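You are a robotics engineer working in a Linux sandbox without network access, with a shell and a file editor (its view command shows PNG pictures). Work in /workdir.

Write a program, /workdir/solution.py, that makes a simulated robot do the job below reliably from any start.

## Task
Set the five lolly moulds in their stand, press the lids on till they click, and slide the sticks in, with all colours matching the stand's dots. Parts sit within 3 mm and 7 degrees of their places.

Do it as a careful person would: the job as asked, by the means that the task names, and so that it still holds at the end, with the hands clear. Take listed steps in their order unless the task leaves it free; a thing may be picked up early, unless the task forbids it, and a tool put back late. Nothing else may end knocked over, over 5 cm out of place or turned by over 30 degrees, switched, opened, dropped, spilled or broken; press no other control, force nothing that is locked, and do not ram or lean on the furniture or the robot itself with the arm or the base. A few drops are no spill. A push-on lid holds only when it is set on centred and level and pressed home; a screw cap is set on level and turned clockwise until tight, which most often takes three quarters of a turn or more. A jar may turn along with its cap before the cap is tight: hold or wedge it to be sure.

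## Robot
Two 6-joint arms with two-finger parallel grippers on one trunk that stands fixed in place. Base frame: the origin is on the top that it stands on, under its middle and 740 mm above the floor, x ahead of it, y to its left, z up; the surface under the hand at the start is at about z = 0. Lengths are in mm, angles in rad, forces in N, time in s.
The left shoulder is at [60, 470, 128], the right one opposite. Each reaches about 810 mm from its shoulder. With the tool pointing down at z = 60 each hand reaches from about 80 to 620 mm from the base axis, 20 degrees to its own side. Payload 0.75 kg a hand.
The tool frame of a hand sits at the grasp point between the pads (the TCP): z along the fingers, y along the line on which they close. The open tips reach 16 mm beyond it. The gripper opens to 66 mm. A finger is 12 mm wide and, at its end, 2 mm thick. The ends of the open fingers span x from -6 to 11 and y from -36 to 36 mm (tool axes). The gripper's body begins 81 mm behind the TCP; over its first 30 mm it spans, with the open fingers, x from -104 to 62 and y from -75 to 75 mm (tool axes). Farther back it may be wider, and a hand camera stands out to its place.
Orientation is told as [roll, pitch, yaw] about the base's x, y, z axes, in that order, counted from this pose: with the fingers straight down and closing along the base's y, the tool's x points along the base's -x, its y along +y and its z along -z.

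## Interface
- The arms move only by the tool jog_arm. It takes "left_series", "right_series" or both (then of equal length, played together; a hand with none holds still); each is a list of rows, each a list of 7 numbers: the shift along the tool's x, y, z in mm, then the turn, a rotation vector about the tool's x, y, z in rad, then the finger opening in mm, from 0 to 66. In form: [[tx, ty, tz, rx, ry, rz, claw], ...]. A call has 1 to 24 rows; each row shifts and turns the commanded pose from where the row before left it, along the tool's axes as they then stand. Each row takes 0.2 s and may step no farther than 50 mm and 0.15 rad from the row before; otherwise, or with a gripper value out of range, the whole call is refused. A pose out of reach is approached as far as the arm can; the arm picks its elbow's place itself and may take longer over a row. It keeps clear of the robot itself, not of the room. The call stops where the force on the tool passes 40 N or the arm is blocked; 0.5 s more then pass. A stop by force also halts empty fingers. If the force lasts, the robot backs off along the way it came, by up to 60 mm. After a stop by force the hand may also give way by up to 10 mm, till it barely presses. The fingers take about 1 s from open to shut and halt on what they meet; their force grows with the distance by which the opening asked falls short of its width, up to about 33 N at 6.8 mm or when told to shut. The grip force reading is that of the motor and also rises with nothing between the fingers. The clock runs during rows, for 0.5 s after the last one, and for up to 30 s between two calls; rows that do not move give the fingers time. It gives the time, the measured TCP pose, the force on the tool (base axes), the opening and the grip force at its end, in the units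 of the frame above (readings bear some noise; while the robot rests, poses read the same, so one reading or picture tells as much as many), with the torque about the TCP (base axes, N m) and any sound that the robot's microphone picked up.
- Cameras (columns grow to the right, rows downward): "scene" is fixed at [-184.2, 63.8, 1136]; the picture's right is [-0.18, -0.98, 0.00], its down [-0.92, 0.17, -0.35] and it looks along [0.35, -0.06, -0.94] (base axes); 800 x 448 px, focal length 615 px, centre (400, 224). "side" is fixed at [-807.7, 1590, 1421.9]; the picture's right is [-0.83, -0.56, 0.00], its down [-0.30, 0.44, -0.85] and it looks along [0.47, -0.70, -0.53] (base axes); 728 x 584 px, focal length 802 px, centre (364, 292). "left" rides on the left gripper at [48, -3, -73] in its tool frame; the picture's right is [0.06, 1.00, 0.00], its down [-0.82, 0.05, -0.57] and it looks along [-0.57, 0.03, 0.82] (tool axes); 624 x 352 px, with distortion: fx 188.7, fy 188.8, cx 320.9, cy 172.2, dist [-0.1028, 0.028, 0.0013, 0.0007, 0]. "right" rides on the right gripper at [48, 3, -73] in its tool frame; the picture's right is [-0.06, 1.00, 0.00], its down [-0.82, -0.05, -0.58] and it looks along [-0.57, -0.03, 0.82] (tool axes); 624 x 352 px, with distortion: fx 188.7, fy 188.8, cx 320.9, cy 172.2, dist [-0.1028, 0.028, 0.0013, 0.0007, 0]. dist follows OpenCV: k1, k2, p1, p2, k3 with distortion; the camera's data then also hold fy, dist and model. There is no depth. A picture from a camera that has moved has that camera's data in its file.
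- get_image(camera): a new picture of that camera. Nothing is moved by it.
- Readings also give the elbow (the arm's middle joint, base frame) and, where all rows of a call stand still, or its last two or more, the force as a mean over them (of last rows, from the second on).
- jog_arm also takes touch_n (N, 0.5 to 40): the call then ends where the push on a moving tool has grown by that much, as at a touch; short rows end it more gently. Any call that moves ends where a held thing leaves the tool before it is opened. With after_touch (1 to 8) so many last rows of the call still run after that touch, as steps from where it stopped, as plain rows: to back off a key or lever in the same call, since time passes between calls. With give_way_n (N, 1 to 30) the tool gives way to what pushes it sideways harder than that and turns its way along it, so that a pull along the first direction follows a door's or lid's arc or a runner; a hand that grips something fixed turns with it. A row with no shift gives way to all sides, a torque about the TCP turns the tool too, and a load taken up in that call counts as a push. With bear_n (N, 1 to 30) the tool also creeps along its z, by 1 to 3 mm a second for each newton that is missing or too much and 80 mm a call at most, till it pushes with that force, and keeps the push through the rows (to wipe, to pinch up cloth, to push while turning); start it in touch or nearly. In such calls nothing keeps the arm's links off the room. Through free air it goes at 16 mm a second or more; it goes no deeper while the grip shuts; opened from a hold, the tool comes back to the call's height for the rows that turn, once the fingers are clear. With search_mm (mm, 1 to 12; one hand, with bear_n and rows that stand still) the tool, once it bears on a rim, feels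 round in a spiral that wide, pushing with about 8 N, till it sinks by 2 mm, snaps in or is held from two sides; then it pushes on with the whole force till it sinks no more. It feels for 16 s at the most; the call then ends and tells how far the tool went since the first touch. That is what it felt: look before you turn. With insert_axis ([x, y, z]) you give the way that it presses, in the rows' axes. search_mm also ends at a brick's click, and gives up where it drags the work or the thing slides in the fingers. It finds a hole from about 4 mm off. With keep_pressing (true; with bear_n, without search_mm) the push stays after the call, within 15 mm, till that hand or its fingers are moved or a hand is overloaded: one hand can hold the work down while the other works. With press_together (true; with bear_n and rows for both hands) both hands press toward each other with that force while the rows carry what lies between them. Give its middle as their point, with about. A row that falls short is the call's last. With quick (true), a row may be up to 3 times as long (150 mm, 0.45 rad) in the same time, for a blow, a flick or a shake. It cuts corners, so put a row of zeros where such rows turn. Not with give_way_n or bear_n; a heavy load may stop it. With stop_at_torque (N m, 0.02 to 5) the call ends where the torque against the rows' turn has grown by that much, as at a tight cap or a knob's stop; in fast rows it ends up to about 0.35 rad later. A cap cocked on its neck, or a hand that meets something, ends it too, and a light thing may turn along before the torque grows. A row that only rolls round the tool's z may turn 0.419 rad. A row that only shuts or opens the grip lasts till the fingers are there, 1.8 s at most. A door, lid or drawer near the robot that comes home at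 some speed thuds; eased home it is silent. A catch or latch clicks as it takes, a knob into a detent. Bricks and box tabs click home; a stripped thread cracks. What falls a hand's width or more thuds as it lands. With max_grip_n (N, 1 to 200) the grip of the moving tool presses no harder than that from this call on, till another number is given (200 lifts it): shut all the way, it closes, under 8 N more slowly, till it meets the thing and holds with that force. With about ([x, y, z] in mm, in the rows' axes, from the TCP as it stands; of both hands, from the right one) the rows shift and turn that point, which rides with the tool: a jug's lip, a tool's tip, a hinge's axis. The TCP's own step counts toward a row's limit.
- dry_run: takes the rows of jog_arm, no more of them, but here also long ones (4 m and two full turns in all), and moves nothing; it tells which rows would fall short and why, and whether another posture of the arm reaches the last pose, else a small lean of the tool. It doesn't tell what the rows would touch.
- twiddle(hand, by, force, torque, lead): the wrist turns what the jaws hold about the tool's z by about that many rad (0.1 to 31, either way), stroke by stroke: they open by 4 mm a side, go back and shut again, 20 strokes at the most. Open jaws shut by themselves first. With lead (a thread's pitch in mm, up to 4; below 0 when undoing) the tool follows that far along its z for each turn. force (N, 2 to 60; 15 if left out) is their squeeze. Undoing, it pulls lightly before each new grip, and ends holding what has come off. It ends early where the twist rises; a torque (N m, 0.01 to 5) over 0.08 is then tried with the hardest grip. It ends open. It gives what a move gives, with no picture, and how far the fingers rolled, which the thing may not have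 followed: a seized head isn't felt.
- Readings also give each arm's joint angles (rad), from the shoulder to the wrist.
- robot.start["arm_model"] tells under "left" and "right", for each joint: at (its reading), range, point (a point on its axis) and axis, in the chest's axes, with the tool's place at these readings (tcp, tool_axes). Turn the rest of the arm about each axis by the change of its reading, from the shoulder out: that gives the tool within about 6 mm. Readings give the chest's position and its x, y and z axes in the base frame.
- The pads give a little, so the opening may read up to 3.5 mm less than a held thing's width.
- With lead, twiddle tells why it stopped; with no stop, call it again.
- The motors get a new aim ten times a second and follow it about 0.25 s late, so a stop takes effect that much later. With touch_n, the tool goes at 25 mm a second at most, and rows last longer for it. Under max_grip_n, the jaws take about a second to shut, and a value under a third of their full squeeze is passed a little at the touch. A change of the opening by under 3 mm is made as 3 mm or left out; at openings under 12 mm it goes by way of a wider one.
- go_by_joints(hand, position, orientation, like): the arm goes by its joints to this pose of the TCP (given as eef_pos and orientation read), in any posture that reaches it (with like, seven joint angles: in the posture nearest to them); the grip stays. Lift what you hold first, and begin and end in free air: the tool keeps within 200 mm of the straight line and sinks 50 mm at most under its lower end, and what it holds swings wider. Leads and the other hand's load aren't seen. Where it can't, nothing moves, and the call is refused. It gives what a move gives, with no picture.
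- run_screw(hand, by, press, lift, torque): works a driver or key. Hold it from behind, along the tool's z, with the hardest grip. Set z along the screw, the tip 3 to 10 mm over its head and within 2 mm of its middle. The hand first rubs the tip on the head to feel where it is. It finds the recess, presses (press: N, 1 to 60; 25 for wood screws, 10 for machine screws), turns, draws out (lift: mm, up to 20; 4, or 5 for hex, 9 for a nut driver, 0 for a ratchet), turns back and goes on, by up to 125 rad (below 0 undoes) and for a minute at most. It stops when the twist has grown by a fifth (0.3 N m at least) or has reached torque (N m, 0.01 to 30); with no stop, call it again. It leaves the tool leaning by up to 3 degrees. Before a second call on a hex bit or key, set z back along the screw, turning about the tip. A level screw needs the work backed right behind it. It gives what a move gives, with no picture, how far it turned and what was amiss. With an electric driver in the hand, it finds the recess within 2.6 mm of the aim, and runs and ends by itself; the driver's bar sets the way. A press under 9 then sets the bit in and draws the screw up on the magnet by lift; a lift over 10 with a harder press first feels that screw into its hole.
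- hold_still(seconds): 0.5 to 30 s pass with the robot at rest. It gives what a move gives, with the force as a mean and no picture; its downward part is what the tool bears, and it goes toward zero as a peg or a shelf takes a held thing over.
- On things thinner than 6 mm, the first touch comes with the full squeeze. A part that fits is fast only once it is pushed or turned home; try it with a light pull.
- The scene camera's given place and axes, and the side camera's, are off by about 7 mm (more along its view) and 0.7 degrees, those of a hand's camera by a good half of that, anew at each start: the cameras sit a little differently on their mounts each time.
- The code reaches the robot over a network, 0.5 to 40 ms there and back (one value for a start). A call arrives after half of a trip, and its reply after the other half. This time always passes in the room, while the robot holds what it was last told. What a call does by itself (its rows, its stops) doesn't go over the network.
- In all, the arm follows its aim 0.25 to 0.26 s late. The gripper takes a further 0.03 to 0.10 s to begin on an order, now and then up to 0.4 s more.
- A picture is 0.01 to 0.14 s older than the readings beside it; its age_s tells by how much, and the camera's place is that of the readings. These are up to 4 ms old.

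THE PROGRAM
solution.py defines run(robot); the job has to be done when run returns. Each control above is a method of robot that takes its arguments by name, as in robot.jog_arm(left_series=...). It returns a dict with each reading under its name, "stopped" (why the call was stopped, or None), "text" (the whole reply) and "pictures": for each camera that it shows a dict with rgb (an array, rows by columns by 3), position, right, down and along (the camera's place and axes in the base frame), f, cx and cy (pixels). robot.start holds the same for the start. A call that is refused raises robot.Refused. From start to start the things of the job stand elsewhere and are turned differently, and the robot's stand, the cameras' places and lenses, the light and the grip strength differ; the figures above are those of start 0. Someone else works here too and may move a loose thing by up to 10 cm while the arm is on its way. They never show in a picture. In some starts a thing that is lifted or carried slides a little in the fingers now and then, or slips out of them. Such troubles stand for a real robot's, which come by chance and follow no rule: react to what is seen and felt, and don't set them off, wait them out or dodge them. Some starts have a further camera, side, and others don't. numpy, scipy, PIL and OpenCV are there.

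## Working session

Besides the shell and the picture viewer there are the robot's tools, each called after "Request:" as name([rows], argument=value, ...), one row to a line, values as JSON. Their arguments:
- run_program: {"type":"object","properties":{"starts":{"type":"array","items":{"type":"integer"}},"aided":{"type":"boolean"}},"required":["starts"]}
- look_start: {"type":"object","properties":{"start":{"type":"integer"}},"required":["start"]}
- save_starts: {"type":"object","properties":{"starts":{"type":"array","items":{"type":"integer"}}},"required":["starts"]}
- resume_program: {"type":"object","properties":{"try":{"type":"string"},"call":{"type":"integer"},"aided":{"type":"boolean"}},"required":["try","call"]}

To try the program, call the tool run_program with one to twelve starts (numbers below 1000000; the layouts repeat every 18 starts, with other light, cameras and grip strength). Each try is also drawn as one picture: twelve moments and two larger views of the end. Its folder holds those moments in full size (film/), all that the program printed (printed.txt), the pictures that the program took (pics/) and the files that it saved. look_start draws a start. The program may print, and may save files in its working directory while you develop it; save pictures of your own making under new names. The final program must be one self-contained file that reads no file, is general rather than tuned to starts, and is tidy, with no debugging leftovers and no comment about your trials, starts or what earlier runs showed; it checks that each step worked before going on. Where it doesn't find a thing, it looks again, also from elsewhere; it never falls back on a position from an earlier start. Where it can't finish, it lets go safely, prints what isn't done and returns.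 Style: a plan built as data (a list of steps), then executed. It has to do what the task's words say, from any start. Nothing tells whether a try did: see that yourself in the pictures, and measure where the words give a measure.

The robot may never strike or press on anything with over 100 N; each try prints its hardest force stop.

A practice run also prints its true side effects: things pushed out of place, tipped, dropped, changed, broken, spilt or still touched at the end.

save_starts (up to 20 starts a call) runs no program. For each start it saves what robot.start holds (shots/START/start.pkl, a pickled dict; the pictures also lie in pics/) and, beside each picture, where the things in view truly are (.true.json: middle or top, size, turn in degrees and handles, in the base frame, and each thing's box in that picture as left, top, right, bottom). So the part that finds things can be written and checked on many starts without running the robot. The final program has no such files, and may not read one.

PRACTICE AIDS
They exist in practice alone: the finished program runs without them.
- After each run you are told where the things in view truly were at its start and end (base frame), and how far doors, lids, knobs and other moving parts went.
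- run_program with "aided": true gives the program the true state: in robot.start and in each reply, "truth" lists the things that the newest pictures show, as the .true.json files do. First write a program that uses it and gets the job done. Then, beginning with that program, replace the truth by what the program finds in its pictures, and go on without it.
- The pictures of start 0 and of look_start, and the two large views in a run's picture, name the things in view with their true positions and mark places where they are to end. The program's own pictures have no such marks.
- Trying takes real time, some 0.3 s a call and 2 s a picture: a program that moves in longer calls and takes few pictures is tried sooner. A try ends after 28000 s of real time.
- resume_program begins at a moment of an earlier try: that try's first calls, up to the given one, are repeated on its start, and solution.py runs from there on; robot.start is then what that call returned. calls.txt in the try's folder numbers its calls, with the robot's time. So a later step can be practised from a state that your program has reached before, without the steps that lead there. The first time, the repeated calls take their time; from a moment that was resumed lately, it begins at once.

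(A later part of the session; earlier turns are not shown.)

```bash
cd /workdir && wc -l src/*.py && cat src/a_geometry.py src/b_arm.py src/c_shapes.py
```

```text
   97 src/a_geometry.py
  217 src/b_arm.py
  175 src/c_shapes.py
  197 src/d_vision.py
  105 src/e_stand.py
  128 src/f_finding.py
  107 src/g_room.py
  146 src/h_job.py
  325 src/i_handling.py
  211 src/j_fitting.py
   50 src/z_run.py
 1758 total
"""Lolly set: seat five moulds in their stand, press the lids on, slide the sticks in.

Each arm first learns its joint offsets and its camera's mount from the stand's dots. The left hand
lifts each lying mould and passes it to the right hand, which does all the fitting. Parts are located
by fitting their outlines to the hand cameras' pictures: on the table, in the fingers and in place.
Lengths are in mm and angles in rad; a pose is a 4 x 4 matrix.
"""
from collections import Counter, namedtuple
from contextlib import suppress
from dataclasses import dataclass
from itertools import combinations, product

import cv2
import numpy as np
from scipy.optimize import least_squares, linear_sum_assignment
from scipy.spatial.transform import Rotation


class Trouble(Exception):
    """A step did not work out."""


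# ---------------------------------------------------------------- poses

def rx(a):
    c, s = np.cos(a), np.sin(a)
    return np.array([[1, 0, 0], [0, c, -s], [0, s, c]])


def ry(a):
    c, s = np.cos(a), np.sin(a)
    return np.array([[c, 0, s], [0, 1, 0], [-s, 0, c]])


def rz(a):
    c, s = np.cos(a), np.sin(a)
    return np.array([[c, -s, 0], [s, c, 0], [0, 0, 1]])


def pose(place=(0, 0, 0), turn=np.eye(3)):
    T = np.eye(4)
    T[:3, :3], T[:3, 3] = turn, place
    return T


def shift(x=0.0, y=0.0, z=0.0):
    return pose((x, y, z))


def turned(turn):
    return pose((0, 0, 0), turn)


def inv(T):
    return pose(-T[:3, :3].T @ T[:3, 3], T[:3, :3].T)


def apply(T, points):
    return np.asarray(points, float) @ T[:3, :3].T + T[:3, 3]


def to_vector(T):
    return np.r_[T[:3, 3], Rotation.from_matrix(T[:3, :3]).as_rotvec()]


def from_vector(v):
    return pose(v[:3], Rotation.from_rotvec(v[3:6]).as_matrix())


def norm(v):
    return np.linalg.norm(v, axis=-1)


def unit(v):
    return v / np.maximum(norm(v), 1e-9)[..., None]


def apart(A, B):
    """Distance and angle between two poses."""
    v = to_vector(inv(A) @ B)
    return norm(v[:3]), norm(v[3:])


def blend(A, B, share):
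    return A @ from_vector(to_vector(inv(A) @ B) * share)


def heading(v):
    return np.arctan2(v[1], v[0])


DOWN = np.diag([-1.0, 1.0, -1.0])
HALF_TURN = turned(rz(np.pi))


def hand_down(x, y, z, yaw=0.0, pitch=0.0, roll=0.0):
    return pose((x, y, z), rz(yaw) @ ry(pitch) @ rx(roll) @ DOWN)


# ---------------------------------------------------------------- the arms

MIRROR = {"right": 1, "left": -1}
SHOULDER = np.array([60.0, -470.0, 128.0])
UPPER_ARM, FOREARM, HAND = np.array([60.0, 0.0, 300.0]), 300.0, 199.7
LOWEST = np.array([-3.05, -1.81, 0.04, -3.05, -1.83, -3.05])
HIGHEST = np.array([3.05, 1.22, 3.10, 3.05, 2.19, 3.05])
FRICTION = np.array([0.006, 0.011, 0.0095, 0.004, 0.003, 0.006])   # by how much a moving joint trails its aim
SAG = np.array([0.0, 0.016, 0.009, 0.0, -0.001, 0.0])              # by how much it hangs below its aim
OPEN = 66.0


def shoulder(side):
    return SHOULDER * [1, MIRROR[side], 1]


def forward(side, q):
    s = MIRROR[side]
    R = rz(s * q[0]) @ ry(q[1])
    place = shoulder(side) + R @ UPPER_ARM
    R = R @ ry(q[2])
    place = place + FOREARM * R[:, 2]
    R = R @ rz(s * q[3]) @ ry(q[4]) @ rz(s * q[5])
    return pose(place + HAND * R[:, 2], R)


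def inverse(side, T):
    """Joint angles for a tool pose, elbow up and wrist bent down; None where it is out of reach."""
    s = MIRROR[side]
    wrist = T[:3, 3] - HAND * T[:3, 2] - shoulder(side)
    out, upper, crook = np.hypot(*wrist[:2]), norm(UPPER_ARM), np.arctan2(UPPER_ARM[0], UPPER_ARM[2])
    cosine = (wrist @ wrist - upper ** 2 - FOREARM ** 2) / (2 * upper * FOREARM)
    if abs(cosine) > 1:
        return None
    bend = np.arccos(cosine)
    lift = np.arctan2(out, wrist[2]) - np.arctan2(FOREARM * np.sin(bend), upper + FOREARM * cosine) - crook
    W = (rz(heading(wrist)) @ ry(lift + bend + crook)).T @ T[:3, :3]
    return np.array([s * heading(wrist), lift, bend + crook, s * np.arctan2(W[1, 2], W[0, 2]),
                     np.arccos(np.clip(W[2, 2], -1, 1)), s * np.arctan2(W[2, 1], -W[2, 0])])


def jacobian(side, q, point=(0, 0, 0)):
    """How a point of the tool moves and turns (base axes) with each joint."""
    T = forward(side, q)
    columns = []
    for step in np.eye(6) * 1e-5:
        N = forward(side, q + step)
        spin = N[:3, :3] @ T[:3, :3].T
        columns.append(np.r_[apply(N, point) - apply(T, point), spin[2, 1], spin[0, 2], spin[1, 0]] / 1e-5)
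    return np.array(columns).T


def read_tool(reply, side):
    roll, pitch, yaw = reply[side + "_orientation"]
    return hand_down(*reply[side + "_eef_pos"], yaw, pitch, roll)


def read_camera(picture):
    axes = np.c_[picture["right"], picture["down"], picture["along"]]
    return pose(picture["position"], Rotation.from_matrix(axes).as_matrix())


class Arm:
    """One arm. It is told true poses, and makes up for its joints' offsets, sag and friction."""

    def __init__(self, robot, side):
        self.robot, self.side = robot, side
        self.offsets = np.zeros(6)                  # true joint angles less the read ones
        self.given_mount = inv(read_tool(robot.start, side)) @ read_camera(robot.start["pictures"][side])
        self.mount = self.given_mount               # the camera's true pose on the tool
        self.read_bias = np.zeros(6)                # joint angles by the pictures' data less those by the readings
        self.trim, self.way = -SAG, np.zeros(6)     # mean aim less reading; which way each joint last went
        self.opening, self.heard, self.load = OPEN, "", None
        self.white = np.ones(3)
        self.note(robot.start)
        self.aim = self.read + self.trim

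    @property
    def joints(self):
        return self.read + self.offsets

    @property
    def tool(self):
        return forward(self.side, self.joints)

    def note(self, reply):
        read = inverse(self.side, read_tool(reply, self.side))
        if read is None or reply[self.side + "_joint angles"][3] < 0.45:
            read = np.delete(reply[self.side + "_joint angles"], 2)
        self.read = read + self.read_bias
        self.width, self.grip_force = reply[self.side + "_width"], reply[self.side + "_grip_force"]
        self.heard += str(reply.get("heard") or "")
        self.reply = reply

    def solve(self, T, margin=0.05):
        """True joint angles for a tool pose, or None if they are not well within the arm's range."""
        q = inverse(self.side, T)
        if q is None or q[2] < 0.4 or q[4] < 0.25:
            return None
        read = q - self.offsets
        return q if np.all(read > LOWEST + margin) and np.all(read < HIGHEST - margin) else None

    def reset_aim(self):
        """Aim at where the arm is, by a call that takes its aim whole instead of as a step."""
        aim = np.clip(self.read - SAG, LOWEST, HIGHEST)
        aim[2] = max(aim[2], 0.35)
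        T = forward(self.side, aim)
        self.note(self.robot.go_by_joints(
            hand=self.side, position=T[:3, 3].tolist(), like=np.insert(aim, 2, 0.0).tolist(),
            orientation=Rotation.from_matrix(T[:3, :3] @ DOWN).as_euler("xyz").tolist()))
        self.aim, self.trim, self.way = aim, -SAG, np.zeros(6)

    def rows_through(self, aims):
        poses = [forward(self.side, aim) for aim in [self.aim, *aims]]
        return [to_vector(inv(A) @ B).tolist() + [self.opening] for A, B in zip(poses, poses[1:])]

    def can_follow(self, path, then=()):
        """Whether the arm can go along these true joint angles, and `then` to each of some more, without meeting the robot's body."""
        stops = [*path[::-1][::len(path) // (23 - len(then)) + 1][::-1], *then]
        rows = self.rows_through([q - self.offsets + self.trim for q in stops])
        return not rows or "fall short" not in self.robot.dry_run(**{self.side + "_series": rows})["text"]

    def send(self, aims, rest=0, **options):
        """Go through these aims, in rows that the robot accepts, and rest for so many rows."""
        stops = [self.aim]
        for aim in aims:
            distance, angle = apart(forward(self.side, stops[-1]), forward(self.side, aim))
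            stops += list(np.linspace(stops[-1], aim, int(max(distance / 44, angle / 0.13)) + 2)[1:])
        rows = self.rows_through(stops[1:]) + [[0.0] * 6 + [self.opening]] * rest
        for first in range(0, len(rows), 24):
            self.note(self.robot.jog_arm(**{self.side + "_series": rows[first:first + 24]}, **options))
            if self.reply["stopped"]:
                self.aim = self.read
                if self.load and f"({self.side} hand): the held thing left" in self.reply["stopped"]:
                    self.lose_load()
                raise Trouble(self.reply["stopped"].split(";")[0])
            if "out of reach" in self.reply["text"]:
                self.aim = self.read + self.trim + FRICTION * self.way
                raise Trouble(f"the {self.side} arm fell short")
        self.aim = stops[-1]
        if self.load and self.width < 5:
            self.lose_load()
            raise Trouble("the held thing left the fingers")

    def lose_load(self):
        part, grip = self.load
        part.pose, part.lost, self.load = self.tool @ grip, True, None

    def learn(self, before):
        """In free air, what is left between aim and reading tells how far the joints that moved hang below their aim."""
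        lead = self.aim - self.read
        trim = np.where(np.abs(self.read - before) > 0.0015, 0.3 * self.trim + 0.7 * (lead - FRICTION * self.way), self.trim)
        trim = np.clip(trim, lead - FRICTION, lead + FRICTION)
        if np.abs(trim + SAG).max() > 0.06:
            raise Trouble(f"the {self.side} arm is held up")
        self.trim = trim

    def follow(self, path, rest=0, free=True):
        """Go through these true joint angles; `free` if nothing is to be touched."""
        aims, before, last = [], self.read, self.joints
        for q in path:
            moves = np.abs(q - last) > 0.0012
            self.way, last = np.where(moves, np.sign(q - last), self.way), np.where(moves, q, last)
            aims.append(q - self.offsets + self.trim + FRICTION * self.way)
        self.send(aims, rest)
        if free:
            self.learn(before)

    def line_to(self, T, pace=30.0):
        distance, angle = apart(self.tool, T)
        count = int(max(distance / pace, angle * 350 / pace)) + 1
        path = [inverse(self.side, blend(self.tool, T, k / count)) for k in range(1, count + 1)]
        if any(q is None for q in path) or np.abs(np.diff([self.joints] + path, axis=0)).max() > 1:
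            raise Trouble(f"the {self.side} arm cannot go straight there")
        return path

    def move(self, T, pace=30.0, rest=0, free=True):
        self.follow(self.line_to(T, pace), rest, free)

    def settle(self, T, within=1.0, point=(0, 0, 0), tries=6):
        """Bring a point of the tool to its place. The light wrist joints take up what the heavy ones stick short of."""
        for _ in range(tries):
            miss = np.r_[apply(T, point) - apply(self.tool, point),
                         Rotation.from_matrix(T[:3, :3] @ self.tool[:3, :3].T).as_rotvec()]
            if norm(miss[:3] @ T[:3, :3] * [1, 1, 0.5]) < within and norm(miss[3:]) < 0.008 + 0.008 * within:
                return
            if norm(miss[:3]) > 14:
                raise Trouble(f"the {self.side} arm is held up")
            J = jacobian(self.side, self.joints, point)
            step = np.linalg.lstsq(J, miss, rcond=None)[0]
            loose = np.abs(step) > [0.003, 0.004, 0.004, 0, 0, 0]
            weights = np.array([1, 1, 0.3, 40, 40, 40])
            step = np.zeros(6)
            step[loose] = np.linalg.lstsq(J[:, loose] * weights[:, None], miss * weights, rcond=None)[0]
            self.nudge(step)

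    def nudge(self, step):
        """Move the joints by small steps, each from the edge of its friction."""
        go = np.abs(step) > 0.0008
        self.way = np.where(go, np.sign(step), self.way)
        before = self.read
        self.send([np.where(go, self.read + step + self.trim + FRICTION * self.way, self.aim)])
        self.learn(before)

    def grip(self, opening, **options):
        self.opening = float(min(opening, OPEN))
        self.send([], rest=1, **options)

    def look(self):
        picture = self.robot.get_image(camera=self.side)["pictures"][self.side]
        read = inverse(self.side, read_camera(picture) @ inv(self.given_mount))
        if read is not None and np.abs(read - self.read).max() < 0.02:
            self.read_bias = self.read_bias + 0.6 * (read - self.read)
            self.read = read
        return View(picture, self)


# ---------------------------------------------------------------- shapes
# A part's x runs along its width, its y along its thickness and its z up, as it stands in the stand.

Ring = namedtuple("Ring", "half_x half_y radius z")
Edges = namedtuple("Edges", "points tangents outward outer")


def ring_points(ring, counts):
    """Points round a rounded rectangle, counter-clockwise, with their outward normals."""
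    n_x, n_y, n_corner = counts
    core = np.array([ring.half_x, ring.half_y]) - ring.radius
    bend = (np.arange(n_corner) + 0.5) / n_corner * np.pi / 2
    along_x, along_y = (np.arange(n_x) + 0.5) / n_x, (np.arange(n_y) + 0.5) / n_y
    angle = np.r_[np.zeros(n_y), bend, np.full(n_x, np.pi / 2), bend + np.pi / 2]
    x = np.r_[np.ones(n_y + n_corner), 1 - 2 * along_x, -np.ones(n_corner)]
    y = np.r_[2 * along_y - 1, np.ones(n_x + 2 * n_corner)]
    normals = np.c_[np.cos(angle), np.sin(angle), 0 * angle]
    half = np.c_[x * core[0], y * core[1], 0 * x] + ring.radius * normals
    return np.r_[half, -half] + [0, 0, ring.z], np.r_[normals, -normals]


def ring_counts(ring, step):
    return (int(round(2 * (ring.half_x - ring.radius) / step)), int(round(2 * (ring.half_y - ring.radius) / step)),
            max(2, int(round(1.6 * ring.radius / step))))


def round_about(normals):
    return np.c_[-normals[:, 1], normals[:, 0], 0 * normals[:, 0]]


class Loft:
    """The convex solid between two rings."""

    def __init__(self, low, high, step=2.0):
        self.low, self.high, self.step = Ring(*low), Ring(*high), step
        counts = ring_counts(self.high, step)
        self.bottom, self.normals = ring_points(self.low, counts)
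        self.top, _ = ring_points(self.high, counts)
        self.tangents = round_about(self.normals)
        self.sides = unit(np.cross(self.tangents, self.top - self.bottom))
        self.bounds = np.array([f(np.r_[self.bottom, self.top], axis=0) for f in (np.min, np.max)])

    def depth(self, points):
        """How deep points lie inside; below 0 outside."""
        low, high = np.array(self.low), np.array(self.high)
        share = np.clip((points[..., 2:] - low[3]) / (high[3] - low[3]), 0, 1)
        ring = low[:3] + share * (high - low)[:3]
        over = np.abs(points[..., :2]) - ring[..., :2] + ring[..., 2:]
        across = ring[..., 2] - norm(np.maximum(over, 0)) - np.minimum(over.max(-1), 0)
        return np.minimum(across, np.minimum(points[..., 2] - low[3], high[3] - points[..., 2]))

    def edges(self, eye):
        facing = np.einsum("ij,ij->i", unit(eye - self.top), self.sides)
        found = []
        for points, up in ((self.bottom, -1), (self.top, 1)):
            cap = up * (eye[2] - points[0, 2]) > 0
            seen = (facing > 0) | cap
            outward = self.sides + [0, 0, up]
            found.append(Edges(points[seen], self.tangents[seen], outward[seen], ((facing > 0) != cap)[seen]))
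        count = max(2, int((self.high.z - self.low.z) / self.step))
        share = ((np.arange(count) + 0.5) / count)[:, None]
        for i in np.nonzero((facing > 0) != (np.roll(facing, -1) > 0))[0]:
            j = (i + 1) % len(facing)
            mix = facing[i] / (facing[i] - facing[j])
            a, b, side = (v[i] + mix * (v[j] - v[i]) for v in (self.bottom, self.top, self.sides))
            found.append(Edges(a + share * (b - a), np.tile(unit(b - a), (count, 1)), np.tile(side, (count, 1)),
                               np.ones(count, bool)))
        return found


class Pebble(Loft):
    """A block with all its edges rounded, so that only its outline shows."""

    def __init__(self, half_x, half_y, radius, low, high):
        super().__init__((half_x, half_y, radius, low), (half_x, half_y, radius, high))
        self.radius = radius
        self.core = Loft(*[(half_x - radius, half_y - radius, 0.2, z) for z in (low + radius, high - radius)], step=1.5)

    def edges(self, eye):
        points, tangents, outward, outer = map(np.concatenate, zip(*self.core.edges(eye)))
        aside = unit(np.cross(tangents, points - eye))
        aside *= np.sign(np.sum(aside * outward, 1))[:, None]
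        return [Edges(*(column[outer] for column in (points + self.radius * aside, tangents, aside, outer)))]


class Mark:
    """A ring on a face that looks up: a dot, or the brim of a hollow. `within` is a brim that it is seen through."""

    def __init__(self, ring, at=(0, 0), step=2.0, within=None):
        self.ring, self.within = Ring(*ring), within and Loft(within[:3] + (within[3] - 1,), within[:3] + (within[3] + 1,))
        points, self.normals = ring_points(self.ring, ring_counts(self.ring, step))
        self.points = points + [*at, 0]

    def edges(self, eye):
        seen = np.full(len(self.points), eye[2] > self.ring.z + 1)
        if self.within and seen.any():
            share = (self.within.low.z + 1 - self.ring.z) / (eye[2] - self.ring.z)
            seen = self.within.depth(self.points + share * (eye - self.points)) > 0.5
        return [Edges(self.points[seen], round_about(self.normals[seen]), self.normals[seen], np.zeros(seen.sum(), bool))]


class Shape:
    def __init__(self, solids, marks=()):
        self.solids, self.marks = list(solids), list(marks)

    def hides(self, points, eye, skip=None, margin=-0.2):
        """Which points lie behind this shape as seen from the eye."""
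        hidden, sight = np.zeros(len(points), bool), eye - points + 1e-9
        for solid in self.solids:
            if solid is not skip:
                ends = (solid.bounds[:, None] + np.array([-margin, margin])[:, None, None] - points) / sight
                first, last = np.maximum(ends.min(0).max(1), 0), np.minimum(ends.max(0).min(1), 1)
                near = first < last
                if near.any():
                    share = first[near, None] + np.linspace(0.04, 0.96, 9) * (last - first)[near, None]
                    hidden[near] |= solid.depth(points[near, None] + share[..., None] * sight[near, None]).max(1) > -margin
        return hidden

    def edges(self, eye):
        found = []
        for piece in self.solids + self.marks:
            mine = Edges(*map(np.concatenate, zip(*piece.edges(eye))))
            seen = ~self.hides(mine.points, eye, skip=piece) if piece in self.solids else slice(None)
            found.append([column[seen] for column in mine])
        return Edges(*map(np.concatenate, zip(*found)))


def box(xs, ys, zs):
    return np.array([xs, ys, zs], float).T


def box_points(corners, step=10.0):
    """Points on a box's faces."""
    lines = [np.linspace(a, b, int(np.ceil((b - a) / step)) + 1) for a, b in corners.T]
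    grid = np.stack(np.meshgrid(*lines, indexing="ij"), -1).reshape(-1, 3)
    return grid[((grid == corners[0]) | (grid == corners[1])).any(1)]


Kind = namedtuple("Kind", "name shape boxes")

MOULD_LENGTH, COLLAR = 85.0, 15.0      # a mould's origin is the middle of its mouth
MOULD = Kind("mould", Shape([Loft((23, 14, 5, -COLLAR), (23, 14, 5, 0)),
                             Loft((17, 8.8, 4, -MOULD_LENGTH), (21, 11.5, 4, -COLLAR))], [Mark((19.7, 10.6, 3, 0))]),
             [box((-23, 23), (-14, 14), (-COLLAR, 0)), box((-20, 20), (-11, 11), (-MOULD_LENGTH, -COLLAR))])

LID_HEIGHT, LID_FLOOR = 17.0, 10.0     # a lid's origin is the middle of its underside
LID = Kind("lid", Shape([Loft((26, 17, 5.5, 0), (26, 17, 5.5, LID_HEIGHT))], [Mark((23.9, 15, 3.8, LID_HEIGHT))]),
           [box((-26, 26), (-17, 17), (0, LID_HEIGHT))])
LID_FLIP = pose((0, 0, LID_HEIGHT), rx(np.pi))
SLIT = box_points(box((-5, 5), (-1, 1), (6, 6)), 0.5)

STICK_LENGTH, HANDLE = 103.0, 44.0     # a stick's origin is the middle of its top
STICK = Kind("stick", Shape([Pebble(10.05, 5.05, 2, -HANDLE, 0), Loft((5.1, 1.2, 0.2, 5 - STICK_LENGTH), (5.1, 1.2, 0.2, -HANDLE)),
                             Loft((3.1, 1.2, 0.2, -STICK_LENGTH), (5.1, 1.2, 0.2, 5 - STICK_LENGTH), 1.2)]),
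             [box((-10.5, 10.5), (-5.5, 5.5), (-HANDLE, 0)), box((-5.5, 5.5), (-1.5, 1.5), (-STICK_LENGTH, -HANDLE))])

STICK_TOP, HOLDER_TOP, STICK_PITCH = 109.0, 64.0, 34.0
HOLDER = Kind("stick holder", Shape([Loft((22, 83, 1, 0), (22, 83, 1, HOLDER_TOP), 5)]),
              [box((-22, 22), (-83, 83), (0, HOLDER_TOP))])

CARD = Kind("card", Shape([Loft((148.5, 210, 1, -1.5), (148.5, 210, 1, 0), 16)]),     # its z points out of its face
            [box((-149, 149), (-211, 211), (-60, 0)), box((-80, 70), (-211, 211), (-130, -60))])


@dataclass(eq=False)
class Thing:
    kind: Kind
    pose: np.ndarray
    colour: str = None
    lost: bool = False      # then the pose is where it was last known to be

    def __str__(self):
        return f"{self.colour or ''} {self.kind.name}".strip()
```

```bash
cd /workdir && cat src/g_room.py src/h_job.py
```

```text
# ---------------------------------------------------------------- keeping clear

FINGER_SECTIONS = np.array([(-81, -32, 29, 27), (-38, -30, 24, 24), (-25, -21, 19, 18.5), (16, -5, 10, 2.5)])   # z, x from, x to, thickness
HAND_BOXES = [box((-28, 22), (-75, 75), (-106, -81)), box((22, 64), (-22, 22), (-112, -66)),
              box((-116, -28), (-23, 23), (-140, -86)), box((-34, 34), (-34, 34), (-235, -106))]
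FINGER_POINTS = np.concatenate([box_points(box((low, high), (0, thickness), (z, z))) for z in np.r_[-81:-20:12, -16:17:4]
                                for low, high, thickness in [[np.interp(z, FINGER_SECTIONS[:, 0], c) for c in FINGER_SECTIONS.T[1:]]]])
HAND_POINTS = np.concatenate([box_points(corners, 16) for corners in HAND_BOXES])
HAND_KIND = Kind("hand", None, HAND_BOXES + [box((-32, 29), (-60, 60), (-81, 16))])
FINGER = Kind("finger", Shape([Loft((27, 12, 1, -55), (7.5, 1.3, 1, 0))]), [])     # its origin is the middle of its tip
DRUMS = [(0, 0, 46, 70), (0, 0, 30, 900)] + [(60, y, radius, top) for y in (-470, 470) for radius, top in ((100, 10), (74, 162))]
TRUNK = Thing(Kind("trunk", None, [box((x - a * radius, x + a * radius), (y - b * radius, y + b * radius), (0, top))
                                   for x, y, radius, top in DRUMS for a, b in ((1, 0.42), (0.77, 0.77), (0.42, 1))]), np.eye(4))
HOME = {"right": hand_down(300, -400, 290, 0.3), "left": hand_down(280, 350, 290, -0.5)}
ROOMY = 22.0


def hand_points(opening, load=None):
    """Points on the hand, and on what it holds, in the tool's frame."""
    finger = FINGER_POINTS + [0, opening / 2, 0]
    held = [apply(load.grip, box_points(corners)) for corners in load.thing.kind.boxes] if load else []
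    return np.concatenate([finger, finger * [1, -1, 1], HAND_POINTS, *held])


def fingers(arm):
    return [Thing(FINGER, arm.tool @ pose((2, s * (arm.width / 2 + 1.3), 16), rx(s * 0.195))) for s in (1, -1)]


def gap(points, things):
    """The least distance from these points to these things; below 0 if a point is inside one."""
    least, middle = 100.0, (points.min(0) + points.max(0)) / 2
    reach = norm(points - middle).max()
    for thing in things:
        to_own = inv(thing.pose)
        for corners in thing.kind.boxes:
            centre, half = corners.mean(0), np.diff(corners, axis=0)[0] / 2
            if norm(np.maximum(np.abs(apply(to_own, middle) - centre) - half, 0)) < reach + least:
                over = np.abs(apply(to_own, points) - centre) - half
                least = min(least, (norm(np.maximum(over, 0)) + np.minimum(over.max(1), 0)).min())
    return least


def raised(arm, q, height):
    """The same posture with the tool at least this high, drawn in as far as that needs."""
    T = forward(arm.side, q)
    inward = unit((shoulder(arm.side) - T[:3, 3]) * [1, 1, 0])
    for back in range(0, 260, 20):
        higher = arm.solve(pose(inward * back + [0, 0, max(height - T[2, 3], 0)]) @ T)
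        if higher is not None and np.abs(higher - q).max() < 1.5:
            return higher
    return q


def swing(side, start, goal, pace=36.0):
    """Joint angles along the straight line between two postures, easing in and out."""
    poses = [forward(side, q) for q in np.linspace(start, goal, 7)]
    length = sum(max(distance, 330 * angle) for distance, angle in map(apart, poses, poses[1:]))
    steps = np.minimum(np.arange(int(length / pace) + 2) + 1, 2.0)
    shares = np.cumsum(np.minimum(steps, steps[::-1]))
    return [start + (goal - start) * share for share in shares / shares[-1]]


def route(arm, goal, things):
    """A way to these joint angles that keeps clear of the things: straight if that will do, else over them, else None."""
    points = hand_points(max(arm.width, arm.opening), arm.load)

    def clear(q):
        placed = apply(forward(arm.side, q), points)
        return min(gap(placed, things), placed[:, 2].min() + 10)

    start, home = arm.joints, arm.solve(HOME[arm.side])
    lowest = min(forward(arm.side, q)[2, 3] for q in (start, goal))
    needed = min(ROOMY, clear(start), clear(goal)) - 1.5
    ways = [[]] + [[raised(arm, start, height), raised(arm, goal, height)] for height in (lowest + 70, 220, 300)]
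    ways += [[ways[k][0], home, ways[k][1]] for k in (2, 3)]
    tight = []
    for way in ways:
        stops = [start] + way + [goal]
        path = [q for a, b in zip(stops, stops[1:]) if np.abs(a - b).max() > 1e-6 for q in swing(arm.side, a, b)]
        least = min(map(clear, path), default=needed)
        if least < needed:
            tight.append((least, path))
        elif arm.can_follow(path):
            return path
    for least, path in sorted(tight, key=lambda pair: -pair[0]):
        if least >= min(needed - 2, 8) and arm.can_follow(path):
            return path
    return None


SIGHT = np.array([-0.12, 0.0, 0.993])     # from the camera to the middle of what the fingers leave in view, tool axes


def leaning(yaw, lean, toward):
    """The tool's axes with the fingers down, turned by yaw, and then leant so that they point toward a heading."""
    return rz(toward) @ ry(-lean) @ rz(yaw - toward) @ DOWN


def gaze(arm, target, distance, axes):
    """The tool's pose with these axes from which the camera has the target in view."""
    return pose(np.asarray(target) - axes @ (distance * SIGHT + arm.mount[:3, 3]), axes)


def bearing(arm, place):
    return heading(np.asarray(place) - shoulder(arm.side))


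# ---------------------------------------------------------------- the job

Load = namedtuple("Load", "thing grip")     # a held thing and its pose in the tool's frame
SURROUNDINGS = Thing(Kind("wall and other work", None, [
    box((660, 900), (-900, 900), (0, 900)), box((380, 660), (-1100, -700), (0, 270)),
    box((250, 600), (330, 800), (0, 150)), box((450, 800), (250, 800), (0, 270))]), np.eye(4))
UNSEEN = Thing(Kind("what is not yet surveyed", None, [box((-100, 900), (-900, 900), (0, 150)),
                                                       box((560, 900), (-900, 900), (0, 270))]), np.eye(4))
# Views of the stand: the tool's turn from the arm's bearing, its lean, the lean's heading from the bearing, the distance.
CALIBRATION_VIEWS = {
    "right": [(-0.9, 0.0, 0, 190), (0.6, 0.0, 0, 270), (1.7, 0.35, 1.6, 230), (0.6, 0.5, 0, 230), (-0.9, 0.4, -1.6, 240),
              (-2.2, 0.2, 3.1, 200), (-0.9, 0.45, 1.2, 250)],
    "left": [(0, 0.7, 0, 300), (0.9, 0.55, 0, 230), (0, 0.6, 0.6, 220), (-1.2, 0.6, 0, 280), (0, 0.6, -0.6, 250),
             (0, 0.9, 0, 240)]}

SURVEY = {"right": [(30, -610), (170, -520), (100, -330), (150, -130), (330, -330), (310, -520), (500, -500), (480, -330), (470, -150)],
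          "left": [(460, 120), (450, -60), (300, 120), (290, -30), (150, 120), (150, -60)]}
MOULD_AREA = np.array([(0.0, -300.0), (640.0, 300.0)])


class Cell:
    """The two arms and what is known of the table."""

    def __init__(self, robot):
        self.robot = robot
        self.arms = self.right, self.left = Arm(robot, "right"), Arm(robot, "left")
        self.fixtures, self.parts = [TRUNK, SURROUNDINGS, UNSEEN], []
        self.stand, self.hues, self.colours = None, None, None      # with the hue and the colour of each slot
        self.holder, self.placed = None, {}                         # placed: (kind's name, slot) -> part
        self.misses = Counter()                                     # (part, id of a grip) -> how often that went wrong
        self.chance = np.random.default_rng(0)

    def other(self, arm):
        return self.left if arm is self.right else self.right

    def things(self, *but):
        for arm in self.arms:
            if arm.load:
                arm.load.thing.pose = arm.tool @ arm.load.grip
        return [thing for thing in self.fixtures + self.parts if not thing.lost and thing not in but]

    def screens(self, *but):
        """What may hide something else from view."""
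        return [thing for thing in self.things(*but) if thing.kind.shape]

    def around(self, arm):
        """What this arm must keep clear of."""
        return self.things(arm.load and arm.load.thing) + [Thing(HAND_KIND, self.other(arm).tool)]

    def loose(self, kind, colour=None):
        return [part for part in self.parts if part.kind is kind and part.colour == colour and part not in self.placed.values()]

    def way_to(self, arm, T):
        goal = arm.solve(T)
        return None if goal is None else route(arm, goal, self.around(arm))

    def travel(self, arm, T):
        way = self.way_to(arm, T)
        if way is None:
            raise Trouble(f"the {arm.side} arm has no clear way there")
        arm.follow(way, rest=1)

    def park(self, arm):
        if apart(arm.tool, HOME[arm.side])[0] > 25:
            self.travel(arm, HOME[arm.side])

    def view_of(self, arm, target, distance, turn=0.0, lean=0.0, toward=0.0):
        """Look at a place as asked, or else from farther off or more aslant, as reach and room allow."""
        ahead, points = bearing(arm, target), hand_points(arm.width, arm.load)
        choices = product(np.arange(-0.6, 0.9, 0.1), range(-60, 150, 20))
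        for slant, back in sorted(choices, key=lambda choice: abs(choice[0]) + abs(choice[1]) / 400):
            T = gaze(arm, target, distance + back, rz(ahead) @ ry(-slant) @ leaning(turn, lean, toward))
            if arm.solve(T, margin=0.12) is not None and gap(apply(T, points), self.around(arm)) > ROOMY:
                if way := self.way_to(arm, T):
                    arm.follow(way, rest=1)
                    return arm.look()
        return None

    def views_over(self, arm, places, distance=330, height=10):
        """Views from above, each from a little elsewhere than any before it."""
        targets = [(*(place + self.chance.uniform(-15, 15, 2)), height) for place in np.reshape(places, (-1, 2))]
        views = [self.view_of(arm, target, distance, turn=-bearing(arm, target)) for target in targets]
        return [view for view in views if view]


def get_ready(cell):
    for arm in (cell.left, cell.right):
        arm.white = white_balance([arm.robot.start["pictures"][arm.side]["rgb"]])
        arm.reset_aim()
        cell.park(arm)


def find_stand(cell):
    """Find the stand and its colours, and calibrate both arms on its dots."""
    arms, sightings = cell.arms, []
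    for y, x in product((-220, -60, -380), (335, 410, 250)):
        for view in cell.views_over(cell.right, (x, y), 300, STAND_TOP):
            cell.right.white = white_balance([view.raw])
            view.update(cell.right)
            place, pairs = match_dots(find_spots(view))
            sightings += [(view, pairs)] if pairs else []
        if sightings:
            break
    else:
        raise Trouble("the stand was not found")
    cell.hues = np.array([np.mean([spot.hue for dot, spot in pairs.items() if dot // 2 == slot]) for slot in range(len(SLOTS))])
    cell.colours = [list(HUES)[rank] for rank in np.argsort(np.argsort(cell.hues))]
    for count, arm in enumerate(arms, 1):
        for turn, lean, toward, distance in CALIBRATION_VIEWS[arm.side]:
            target = apply(place, (0, 0 if arm is cell.right else 40, STAND_TOP))
            view = cell.view_of(arm, target, distance, turn, lean, toward)
            if view:
                arm.white = white_balance([v.raw for v, _ in sightings if v.side == arm.side] + [view.raw])
                view.update(arm)
                _, pairs = match_dots(find_spots(view), cell.hues)
                sightings += [(view, pairs)] if pairs else []
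        place, miss = calibrate(arms[:count], sightings, place)
        if miss > 0.6 or sum(view.side == arm.side for view, _ in sightings) < 3:
            raise Trouble(f"the {arm.side} arm could not be calibrated")
        cell.park(arm)
    cell.stand = Thing(STAND, place)


def survey(cell):
    """Find the card, the sticks, the lids and the moulds."""
    views = {"right": [], "left": []}
    for _ in range(2):
        for arm in cell.arms:
            views[arm.side] += cell.views_over(arm, SURVEY[arm.side])
            cell.park(arm)
        card = find_card(views["right"] + views["left"], cell.stand)
        behind = [cell.stand, card] if card else [cell.stand]
        cell.holder, sticks = find_sticks(views["right"], behind)
        if card and sticks:
            break
    if not sticks:
        raise Trouble("the sticks were not found")
    behind.append(cell.holder)
    cell.fixtures, cell.parts = [TRUNK, SURROUNDINGS, *behind], sticks
    wanted = [(LID_UPRIGHT, colour, views["right"], TABLE, 1) for colour in HUES]
    for rest, colour, showing, area, count in wanted + [(MOULD_LYING, None, views["right"] + views["left"], MOULD_AREA, len(SLOTS))]:
        found = find(rest, colour, showing, behind + sticks, area, count)
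        cell.parts = cell.parts + [Thing(rest.kind, result.pose, colour) for result in found]
        cell.parts += [Thing(rest.kind, shift(*area.mean(0)), colour, lost=True) for _ in range(count - len(found))]
```

```bash
cd /workdir && cat src/i_handling.py
```

```text
# ---------------------------------------------------------------- seeking a lost part

def middle(kind, T):
    return apply(T, (0, 0, -MOULD_LENGTH / 2) if kind is MOULD else kind.boxes[0].mean(0))


def nearer_arm(cell, place):
    return cell.left if place[1] > -90 else cell.right


def sightings(cell, part, views, area):
    """Fits of the part in these views, in any of its rests, on the table or on a top."""
    levels = [(0.0, area), (HOLDER_TOP, cell.holder), (STAND_TOP, cell.stand)]
    tops = {name: apply(other.pose, other.kind.boxes[0][1])[2] for (name, _), other in cell.placed.items() if name != "stick"}
    levels += [(level, cell.stand) for level in tops.values()]
    found = []
    for level, support in levels:
        if level:
            corners = apply(support.pose, box_points(support.kind.boxes[0], 300))[:, :2]
            support = np.clip([corners.min(0), corners.max(0)], *area)
        for rest in RESTS:
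            if rest.kind is part.kind and np.diff(support, axis=0).min() > 10 and not (level and rest is STICK_STANDING):
                raised_rest = rest._replace(pose=shift(z=level) @ rest.pose, height=rest.height + level) if level else rest
                found += find(raised_rest, part.colour, views, cell.screens(), support + np.array([[-30], [30]]), 2)
    return possible(part.kind, found, cell.things())


def look_closely(cell, part, place):
    """The part's pose, if it is plainly seen about this place from near by."""
    arm = nearer_arm(cell, place)
    cell.park(cell.other(arm))
    turn = -bearing(arm, place)
    views = [cell.view_of(arm, place + (0, aside, 0), 190, turn + twist) for aside, twist in ((-70, 0), (70, 0), (0, 1.2))]
    views = [view for view in views if view]
    fits = [fit(part.kind.shape, guess.pose, views, leeway(4, 5, 0.1, 0.15), 10, part.colour, cell.screens(),
                frame=pose(middle(part.kind, guess.pose)))
            for guess in sightings(cell, part, views, np.array([place[:2] - 25, place[:2] + 25]))[:6]] if views else []
    for result in possible(part.kind, fits, cell.things()):
        strengths = [view.sample(view.strength, view.project([middle(part.kind, result.pose)])) for view in views]
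        if result.match > 0.71 and (part.colour or np.median(strengths) < 0.2):
            return result.pose
    return None


def search(cell, part):
    """Look for a lost part where it last was, with the one hand and the other, then round about, then all over the table."""
    last, views, tried = middle(part.kind, part.pose)[:2], [], []
    beside, near = [last + (0, 50), last - (0, 50)], nearer_arm(cell, last)
    ring = [last + 130 * np.array([np.cos(a), np.sin(a)]) for a in np.arange(6) * np.pi / 3]
    for reach, tour in ((200, [(near, beside)]), (250, [(cell.other(near), beside)]),
                        (300, [(arm, [place for place in ring if nearer_arm(cell, place) is arm]) for arm in cell.arms]),
                        (1000, [(arm, SURVEY[arm.side]) for arm in cell.arms])):
        for arm, places in tour:
            cell.park(cell.other(arm))
            views += cell.views_over(arm, places)
        for guess in sightings(cell, part, views, np.clip([last - reach, last + reach], *TABLE))[:5]:
            place = middle(part.kind, guess.pose)
            if all(norm(place - other) > 25 for other in tried):
                tried.append(place)
                T = look_closely(cell, part, place)
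                if T is not None:
                    part.pose, part.lost = T, False
                    return
    raise Trouble(f"the {part} was not found")


# ---------------------------------------------------------------- picking up and handing over

Grip = namedtuple("Grip", "pose opening cost")      # the part's pose in the tool's frame; how wide to open for it
HOVER = 75.0
PAD = 3.5                                           # the pads' middle along the tool's x
PADS = shift(PAD, 0, 8)
FIRM, GENTLE = 18.0, 10.0                           # the squeeze for fitting a part and for passing it on
FROM_TOP, FROM_BELOW, FROM_SIDE = np.diag([1.0, -1.0, -1.0]), np.eye(3), np.array([[0, 0, 1], [1, 0, 0], [0, 1, 0]])
MEETINGS = [pose((260, 50, 165), leaning(*np.radians([120, 45, 30]))),       # where the right hand takes over
            pose((260, 0, 150), leaning(*np.radians([90, 90, 90])))]
SHARED_SPOTS = grid((110, -120), (440, 120), 30).reshape(-1, 3)              # both hands reach these


def grips(axes, quarter, depth, along, openings, most_tilt=0.0, most_lean=0.0, cost=0.0):
    """Grips with the part's origin at this depth and this far along the tool's x, the first opening the best.

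    The hand may also be tilted about the line on which it closes, and leant along that line.
    """
    tilts, leans = np.unique(np.linspace(-most_tilt, most_tilt, 7)), np.unique(np.linspace(-most_lean, most_lean, 5))
    found = [Grip(shift(PAD, 0, depth + 6 * abs(tilt) + 0.4 * opening * abs(lean)) @ turned(rx(lean) @ ry(tilt))
                  @ pose((along, 0, 0), axes @ rz(turn * np.pi / 2)), opening, cost + 20 * abs(tilt) + 30 * abs(lean) + 2.5 * rank)
             for turn, tilt, lean, (rank, opening) in product((quarter, quarter + 2), tilts, leans, enumerate(openings))]
    about = PADS @ HALF_TURN @ inv(PADS)
    return found + [grip._replace(pose=about @ grip.pose) for grip in found if axes is FROM_SIDE]


GRIPS = {"mould": [*grips(FROM_TOP, 0, 1, 0, (48, 38)), *grips(FROM_TOP, 1, 1, 0, (OPEN,), cost=1.5),
                   *grips(FROM_SIDE, 0, 8, 50, (OPEN, 55, 47), 0.3, 0.2, 1.5), *grips(FROM_SIDE, 1, 5, 50, (48, 32), 0.3, 0.2)],
         "lid": [*grips(FROM_TOP, 0, 19, 0, (54, 44), 0.45, 0.2), *grips(FROM_TOP, 1, 19, 0, (OPEN, 61), 0.45, 0.16, 1.5),
                 *grips(FROM_BELOW, 0, 2, 0, (54, 44), 0.45), *grips(FROM_BELOW, 1, 2, 0, (OPEN, 61), 0.45, cost=1.5),
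                 *grips(FROM_SIDE, 0, 8, -LID_HEIGHT / 2, (OPEN, 61), 0.3)],
         "stick": [*grips(FROM_TOP, 0, -4, 0, (24, 19)), *grips(FROM_TOP, 1, -4, 0, (38,), cost=8),
                   *[grip for along in (36, 22, 8) for grip in grips(FROM_SIDE, 0, 12.5, along, (40, 28), 0.6, 0.14)],
                   *[grip for along in (36, 12) for grip in grips(FROM_SIDE, 1, 8, along, (30, 20), 0.6, 0.3)]]}


def across(grip):
    """Which of the part's axes the fingers close along."""
    return np.abs(grip[1, :3]).argmax()


def squared(grip):
    """The pose in the tool's frame that a part takes as the pads square it up and centre it."""
    axis = grip[:3, across(grip)]
    grip = PADS @ turned(Rotation.from_rotvec(np.cross(axis * np.sign(axis[1]), (0, 1, 0))).as_matrix()) @ inv(PADS) @ grip
    return shift(y=-grip[1, 3]) @ grip


def serves(arm, part, grip):
    """Whether the right hand can fit a part that it holds like this, or the left hand leaves its top free for passing it on."""
    up, below_top = grip[:3, 2], -(inv(grip) @ PADS)[2, 3]
    if arm.side == "right":
        return up[2] < -0.7
    return max(up[0], up[2]) > 0.7 and up[2] > -0.35 and (part.kind is LID or below_top > 27)


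def rank_grips(cell, part):
    """The grips from above that a hand can reach, as (merit, arm, grip), the roomiest and plainest first."""
    ranked, things = [], cell.things(part)
    for grip in GRIPS[part.kind.name]:
        T = part.pose @ inv(grip.pose)
        poses = [T, T @ shift(z=-HOVER / 2), T @ shift(z=-HOVER), shift(z=HOVER) @ T]
        arms = [arm for arm in cell.arms if T[2, 2] < -0.75 and all(arm.solve(at, 0.1) is not None for at in poses)]
        if arms:
            points = hand_points(grip.opening)
            room = min(gap(apply(at, points), things) for at in poses[:3])
            for arm in arms if room > 1.5 else ():
                q = arm.solve(T)
                cost = grip.cost + 0.3 * abs(q[5] - q[0]) + 9 * (not serves(arm, part, grip.pose)) + 6 * cell.misses[part, id(grip)]
                ranked.append((min(room, 12) - cost, arm, grip))
    return sorted(ranked, key=lambda entry: -entry[0])


def choose_grip(cell, part):
    for _, arm, grip in rank_grips(cell, part)[:150]:
        cell.park(cell.other(arm))
        T = part.pose @ inv(grip.pose)
        inward = pose(10 * unit((shoulder(arm.side) - T[:3, 3]) * [1, 1, 0]))
        descent = [inverse(arm.side, inward @ T @ shift(z=z)) for z in (-75, -60, -45, -30, -15, 0, 8)]
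        way = cell.way_to(arm, T @ shift(z=-HOVER))
        if way is not None and arm.can_follow(way, descent):
            return arm, grip, way
    raise Trouble(f"there is no way to grip the {part}")


def locate(cell, part, view, within):
    """Refine a resting part's pose."""
    result = fit(part.kind.shape, part.pose, [view], leeway(within / 2, 2, within / 100, 0.01), within, part.colour,
                 cell.screens(part), frame=pose(middle(part.kind, part.pose)))
    if result.match < 0.58 or result.count < 30:
        part.lost = True
        raise Trouble(f"the {part} is not where it was")
    part.pose = result.pose


def measure_hold(arm, view):
    """Measure how the held part sits in the fingers, where it may have slid, swung or rolled. Tells whether it was seen."""
    part, expected, fits = *arm.load, []
    for roll, swing_by, slide in [(0, *both) for both in product((0, -0.3, 0.3, -0.6, 0.6), (0, 10))] + [(-0.17, 0, 0), (0.17, 0, 0)]:
        guess = view.tool @ PADS @ pose((0, 0, slide), rx(roll) @ ry(swing_by)) @ inv(PADS) @ expected
        fits.append(fit(part.kind.shape, guess, [view], [4, 1.5, 4, 0.015 + abs(roll) / 4, 0.12, 0.015], 12, part.colour,
                        frame=view.tool @ PADS))
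        if fits[0].match > 0.78:
            break
    best = max(fits, key=lambda result: result.match - np.dot(apart(view.tool @ expected, result.pose), (0.006, 0.2)))
    if best.match > 0.58:
        arm.load = Load(part, inv(view.tool) @ best.pose)
    return best.match > 0.58


def look_at_hold(cell, arm):
    """A view in which the held part has been measured; if it does not show, against another background."""
    start = arm.tool
    for aside in ((0, 0, 0), (0, -50, 10), (-50, 0, 10)):
        if any(aside):
            cell.travel(arm, pose(aside) @ start)
        view = arm.look()
        if measure_hold(arm, view):
            return view
    raise Trouble(f"the {arm.load.thing} is not seen in the fingers")


def is_flipped(lid, T, view):
    """Whether a lid is the other way up than this pose says: its slit lies nearer to its underside than to its top."""
    as_told, flipped = (view.sample(view.tint(lid.colour), view.project(apply(way, SLIT))).mean() for way in (T, T @ LID_FLIP))
    return as_told > flipped + 0.05


def held_part(cell):
    return next((arm.load.thing for arm in cell.arms if arm.load), None)


def close_on(arm, part, grip, squeeze):
    """Shut the fingers on a part that lies between them."""
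    size = np.diff(part.kind.boxes[0], axis=0)[0, across(grip.pose)]
    arm.grip(0, max_grip_n=squeeze)
    if not max(size - 11, 6) < arm.width < size + 3:
        arm.grip(grip.opening)
        raise Trouble(f"the {part} was not between the fingers")
    arm.load = Load(part, squared(inv(arm.tool) @ part.pose))


def let_go(arm, by=8.0, back=45.0):
    """Open the fingers a little and draw the hand back."""
    part = arm.load.thing
    part.pose, arm.load = arm.tool @ arm.load.grip, None
    arm.grip(arm.width + by)
    arm.move(arm.tool @ shift(z=-back), pace=20, rest=1)


def pick(cell, part):
    arm, grip, way = choose_grip(cell, part)
    tool_at = lambda back: part.pose @ inv(grip.pose) @ shift(z=-back)
    cell.misses[part, id(grip)] += 1
    arm.opening = grip.opening
    arm.follow(way, rest=1)
    for within, back in ((20, 36), (10, 1)):
        locate(cell, part, arm.look(), within)
        arm.move(tool_at(back), pace=18, rest=1)
    arm.settle(tool_at(0), 1.5)
    close_on(arm, part, grip, FIRM if arm is cell.right and serves(arm, part, grip.pose) else GENTLE)
    arm.move(shift(z=HOVER) @ tool_at(0), pace=20, rest=1)
    cell.misses[part, id(grip)] -= 1


def free_spot(cell, arm):
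    """Where to set the held part so that both hands reach it: the tool's pose, as level as the hand allows, and the part's at rest."""
    part, grip = arm.load
    hand, own = hand_points(OPEN), np.concatenate([box_points(corners) for corners in part.kind.boxes])
    rooms = [(gap(spot + box_points(box((-25, 25), (-25, 25), (5, 5))), cell.things(part)), spot) for spot in SHARED_SPOTS]
    choices = []
    for rest, twin, tilt in product(RESTS + [LID_UPSIDE_DOWN], (np.eye(4), HALF_TURN), np.arange(-0.6, 0.61, 0.2)):
        resting = rest.pose @ twin
        T = resting @ inv(grip) @ PADS @ turned(ry(tilt)) @ inv(PADS)
        T = shift(z=apply(resting, own)[:, 2].min() - apply(T @ grip, own)[:, 2].min()) @ T
        if rest.kind is part.kind and rest is not STICK_STANDING and apply(T, hand)[:, 2].min() > 1 and T[2, 2] < -0.3:
            choices += [(100 * abs(tilt) + 10 * T[2, 2] + 3 * abs(yaw) + norm(spot - (240, 0, 0)) / 30 - min(room, 50) / 4,
                         pose(spot, rz(yaw)) @ [T, resting])
                        for yaw in np.radians([0, 45, -45, 90, -90, 180]) for room, spot in rooms if room > 10]
    points = hand_points(min(arm.width + 12, OPEN), arm.load)
    for room, (_, (T, resting)) in product((20, 6), sorted(choices, key=lambda choice: choice[0])[:1500]):
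        if all(arm.solve(at, 0.1) is not None for at in (T, T @ shift(z=-HOVER), shift(z=HOVER) @ T)) \
                and gap(apply(T, points), cell.things(part)) > room:
            return T, resting
    raise Trouble(f"there is no free spot for the {part}")


def put_down(cell, arm):
    cell.park(cell.other(arm))
    measure_hold(arm, arm.look())
    there, resting = free_spot(cell, arm)
    cell.travel(arm, shift(z=HOVER) @ there)
    arm.move(shift(z=22) @ there, pace=18, rest=1)
    part, grip = arm.load
    measure_hold(arm, arm.look())
    arm.move(shift(z=-1) @ there @ grip @ inv(arm.load.grip), pace=8, rest=1, free=False)
    let_go(arm, 12, HOVER)
    part.pose = resting


def plan_meeting(cell):
    """How the right hand is to grip what the left one holds, and the left hand's pose for that."""
    giver, held = cell.left, cell.left.load
    choices = [(grip, meeting @ grip.pose @ inv(held.grip)) for meeting in MEETINGS for grip in GRIPS[held.thing.kind.name]
               if grip.pose[2, 2] < -0.999 and across(grip.pose) != across(held.grip)]
    for grip, T in sorted(choices, key=lambda choice: choice[1][2, 2] + choice[1][1, 2] + 0.01 * choice[0].cost):
        if giver.solve(T @ shift(z=-70), 0.1) is not None and cell.way_to(giver, T) is not None:
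            return grip, T
    raise Trouble(f"the {held.thing} cannot be passed on")


def hand_over(cell):
    """Pass what the left hand holds to the right hand, which takes it by its top."""
    giver, taker, part = cell.left, cell.right, cell.left.load.thing
    cell.park(taker)
    grip, T = plan_meeting(cell)
    cell.travel(giver, T)
    measure_hold(giver, giver.look())
    part.pose = giver.tool @ giver.load.grip
    tool_at = lambda back: found @ inv(grip.pose) @ shift(z=-back)
    found, taker.opening = part.pose, grip.opening
    cell.travel(taker, tool_at(85))
    taker.move(tool_at(42), pace=20, rest=1)
    view, fits = taker.look(), []
    for aside in ((0, 0), (14, 0), (-14, 0), (0, 14), (0, -14)):
        guess = found @ shift(*aside)
        screens = [Thing(FINGER, guess @ inv(found) @ finger.pose) for finger in fingers(giver)]
        fits.append(fit(part.kind.shape, guess, [view], leeway(5, 5, 0.03, 0.04), 16, part.colour, screens))
        if fits[0].match > 0.72:
            break
    found, match, _ = max(fits, key=lambda result: result.match)
    if match < 0.6:
        raise Trouble(f"the {part} is not seen in the other hand")
    taker.move(tool_at(26), pace=15)
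    taker.move(tool_at(0), pace=15, rest=1)
    taker.settle(tool_at(0), 1.5)
    part.pose = found
    close_on(taker, part, grip, FIRM)
    let_go(giver, 20, 70)
    cell.park(giver)


def fetch(cell, part):
    """Get a part into the right hand, held by its top."""
    if part.lost:
        search(cell, part)
    for _ in range(8):
        arm = next((arm for arm in cell.arms if arm.load), None)
        if arm is None:
            pick(cell, part)
        elif not serves(arm, *arm.load):
            put_down(cell, arm)
        elif arm is cell.left:
            hand_over(cell)
        else:
            return
    raise Trouble(f"the {part} could not be brought into the right hand")
```

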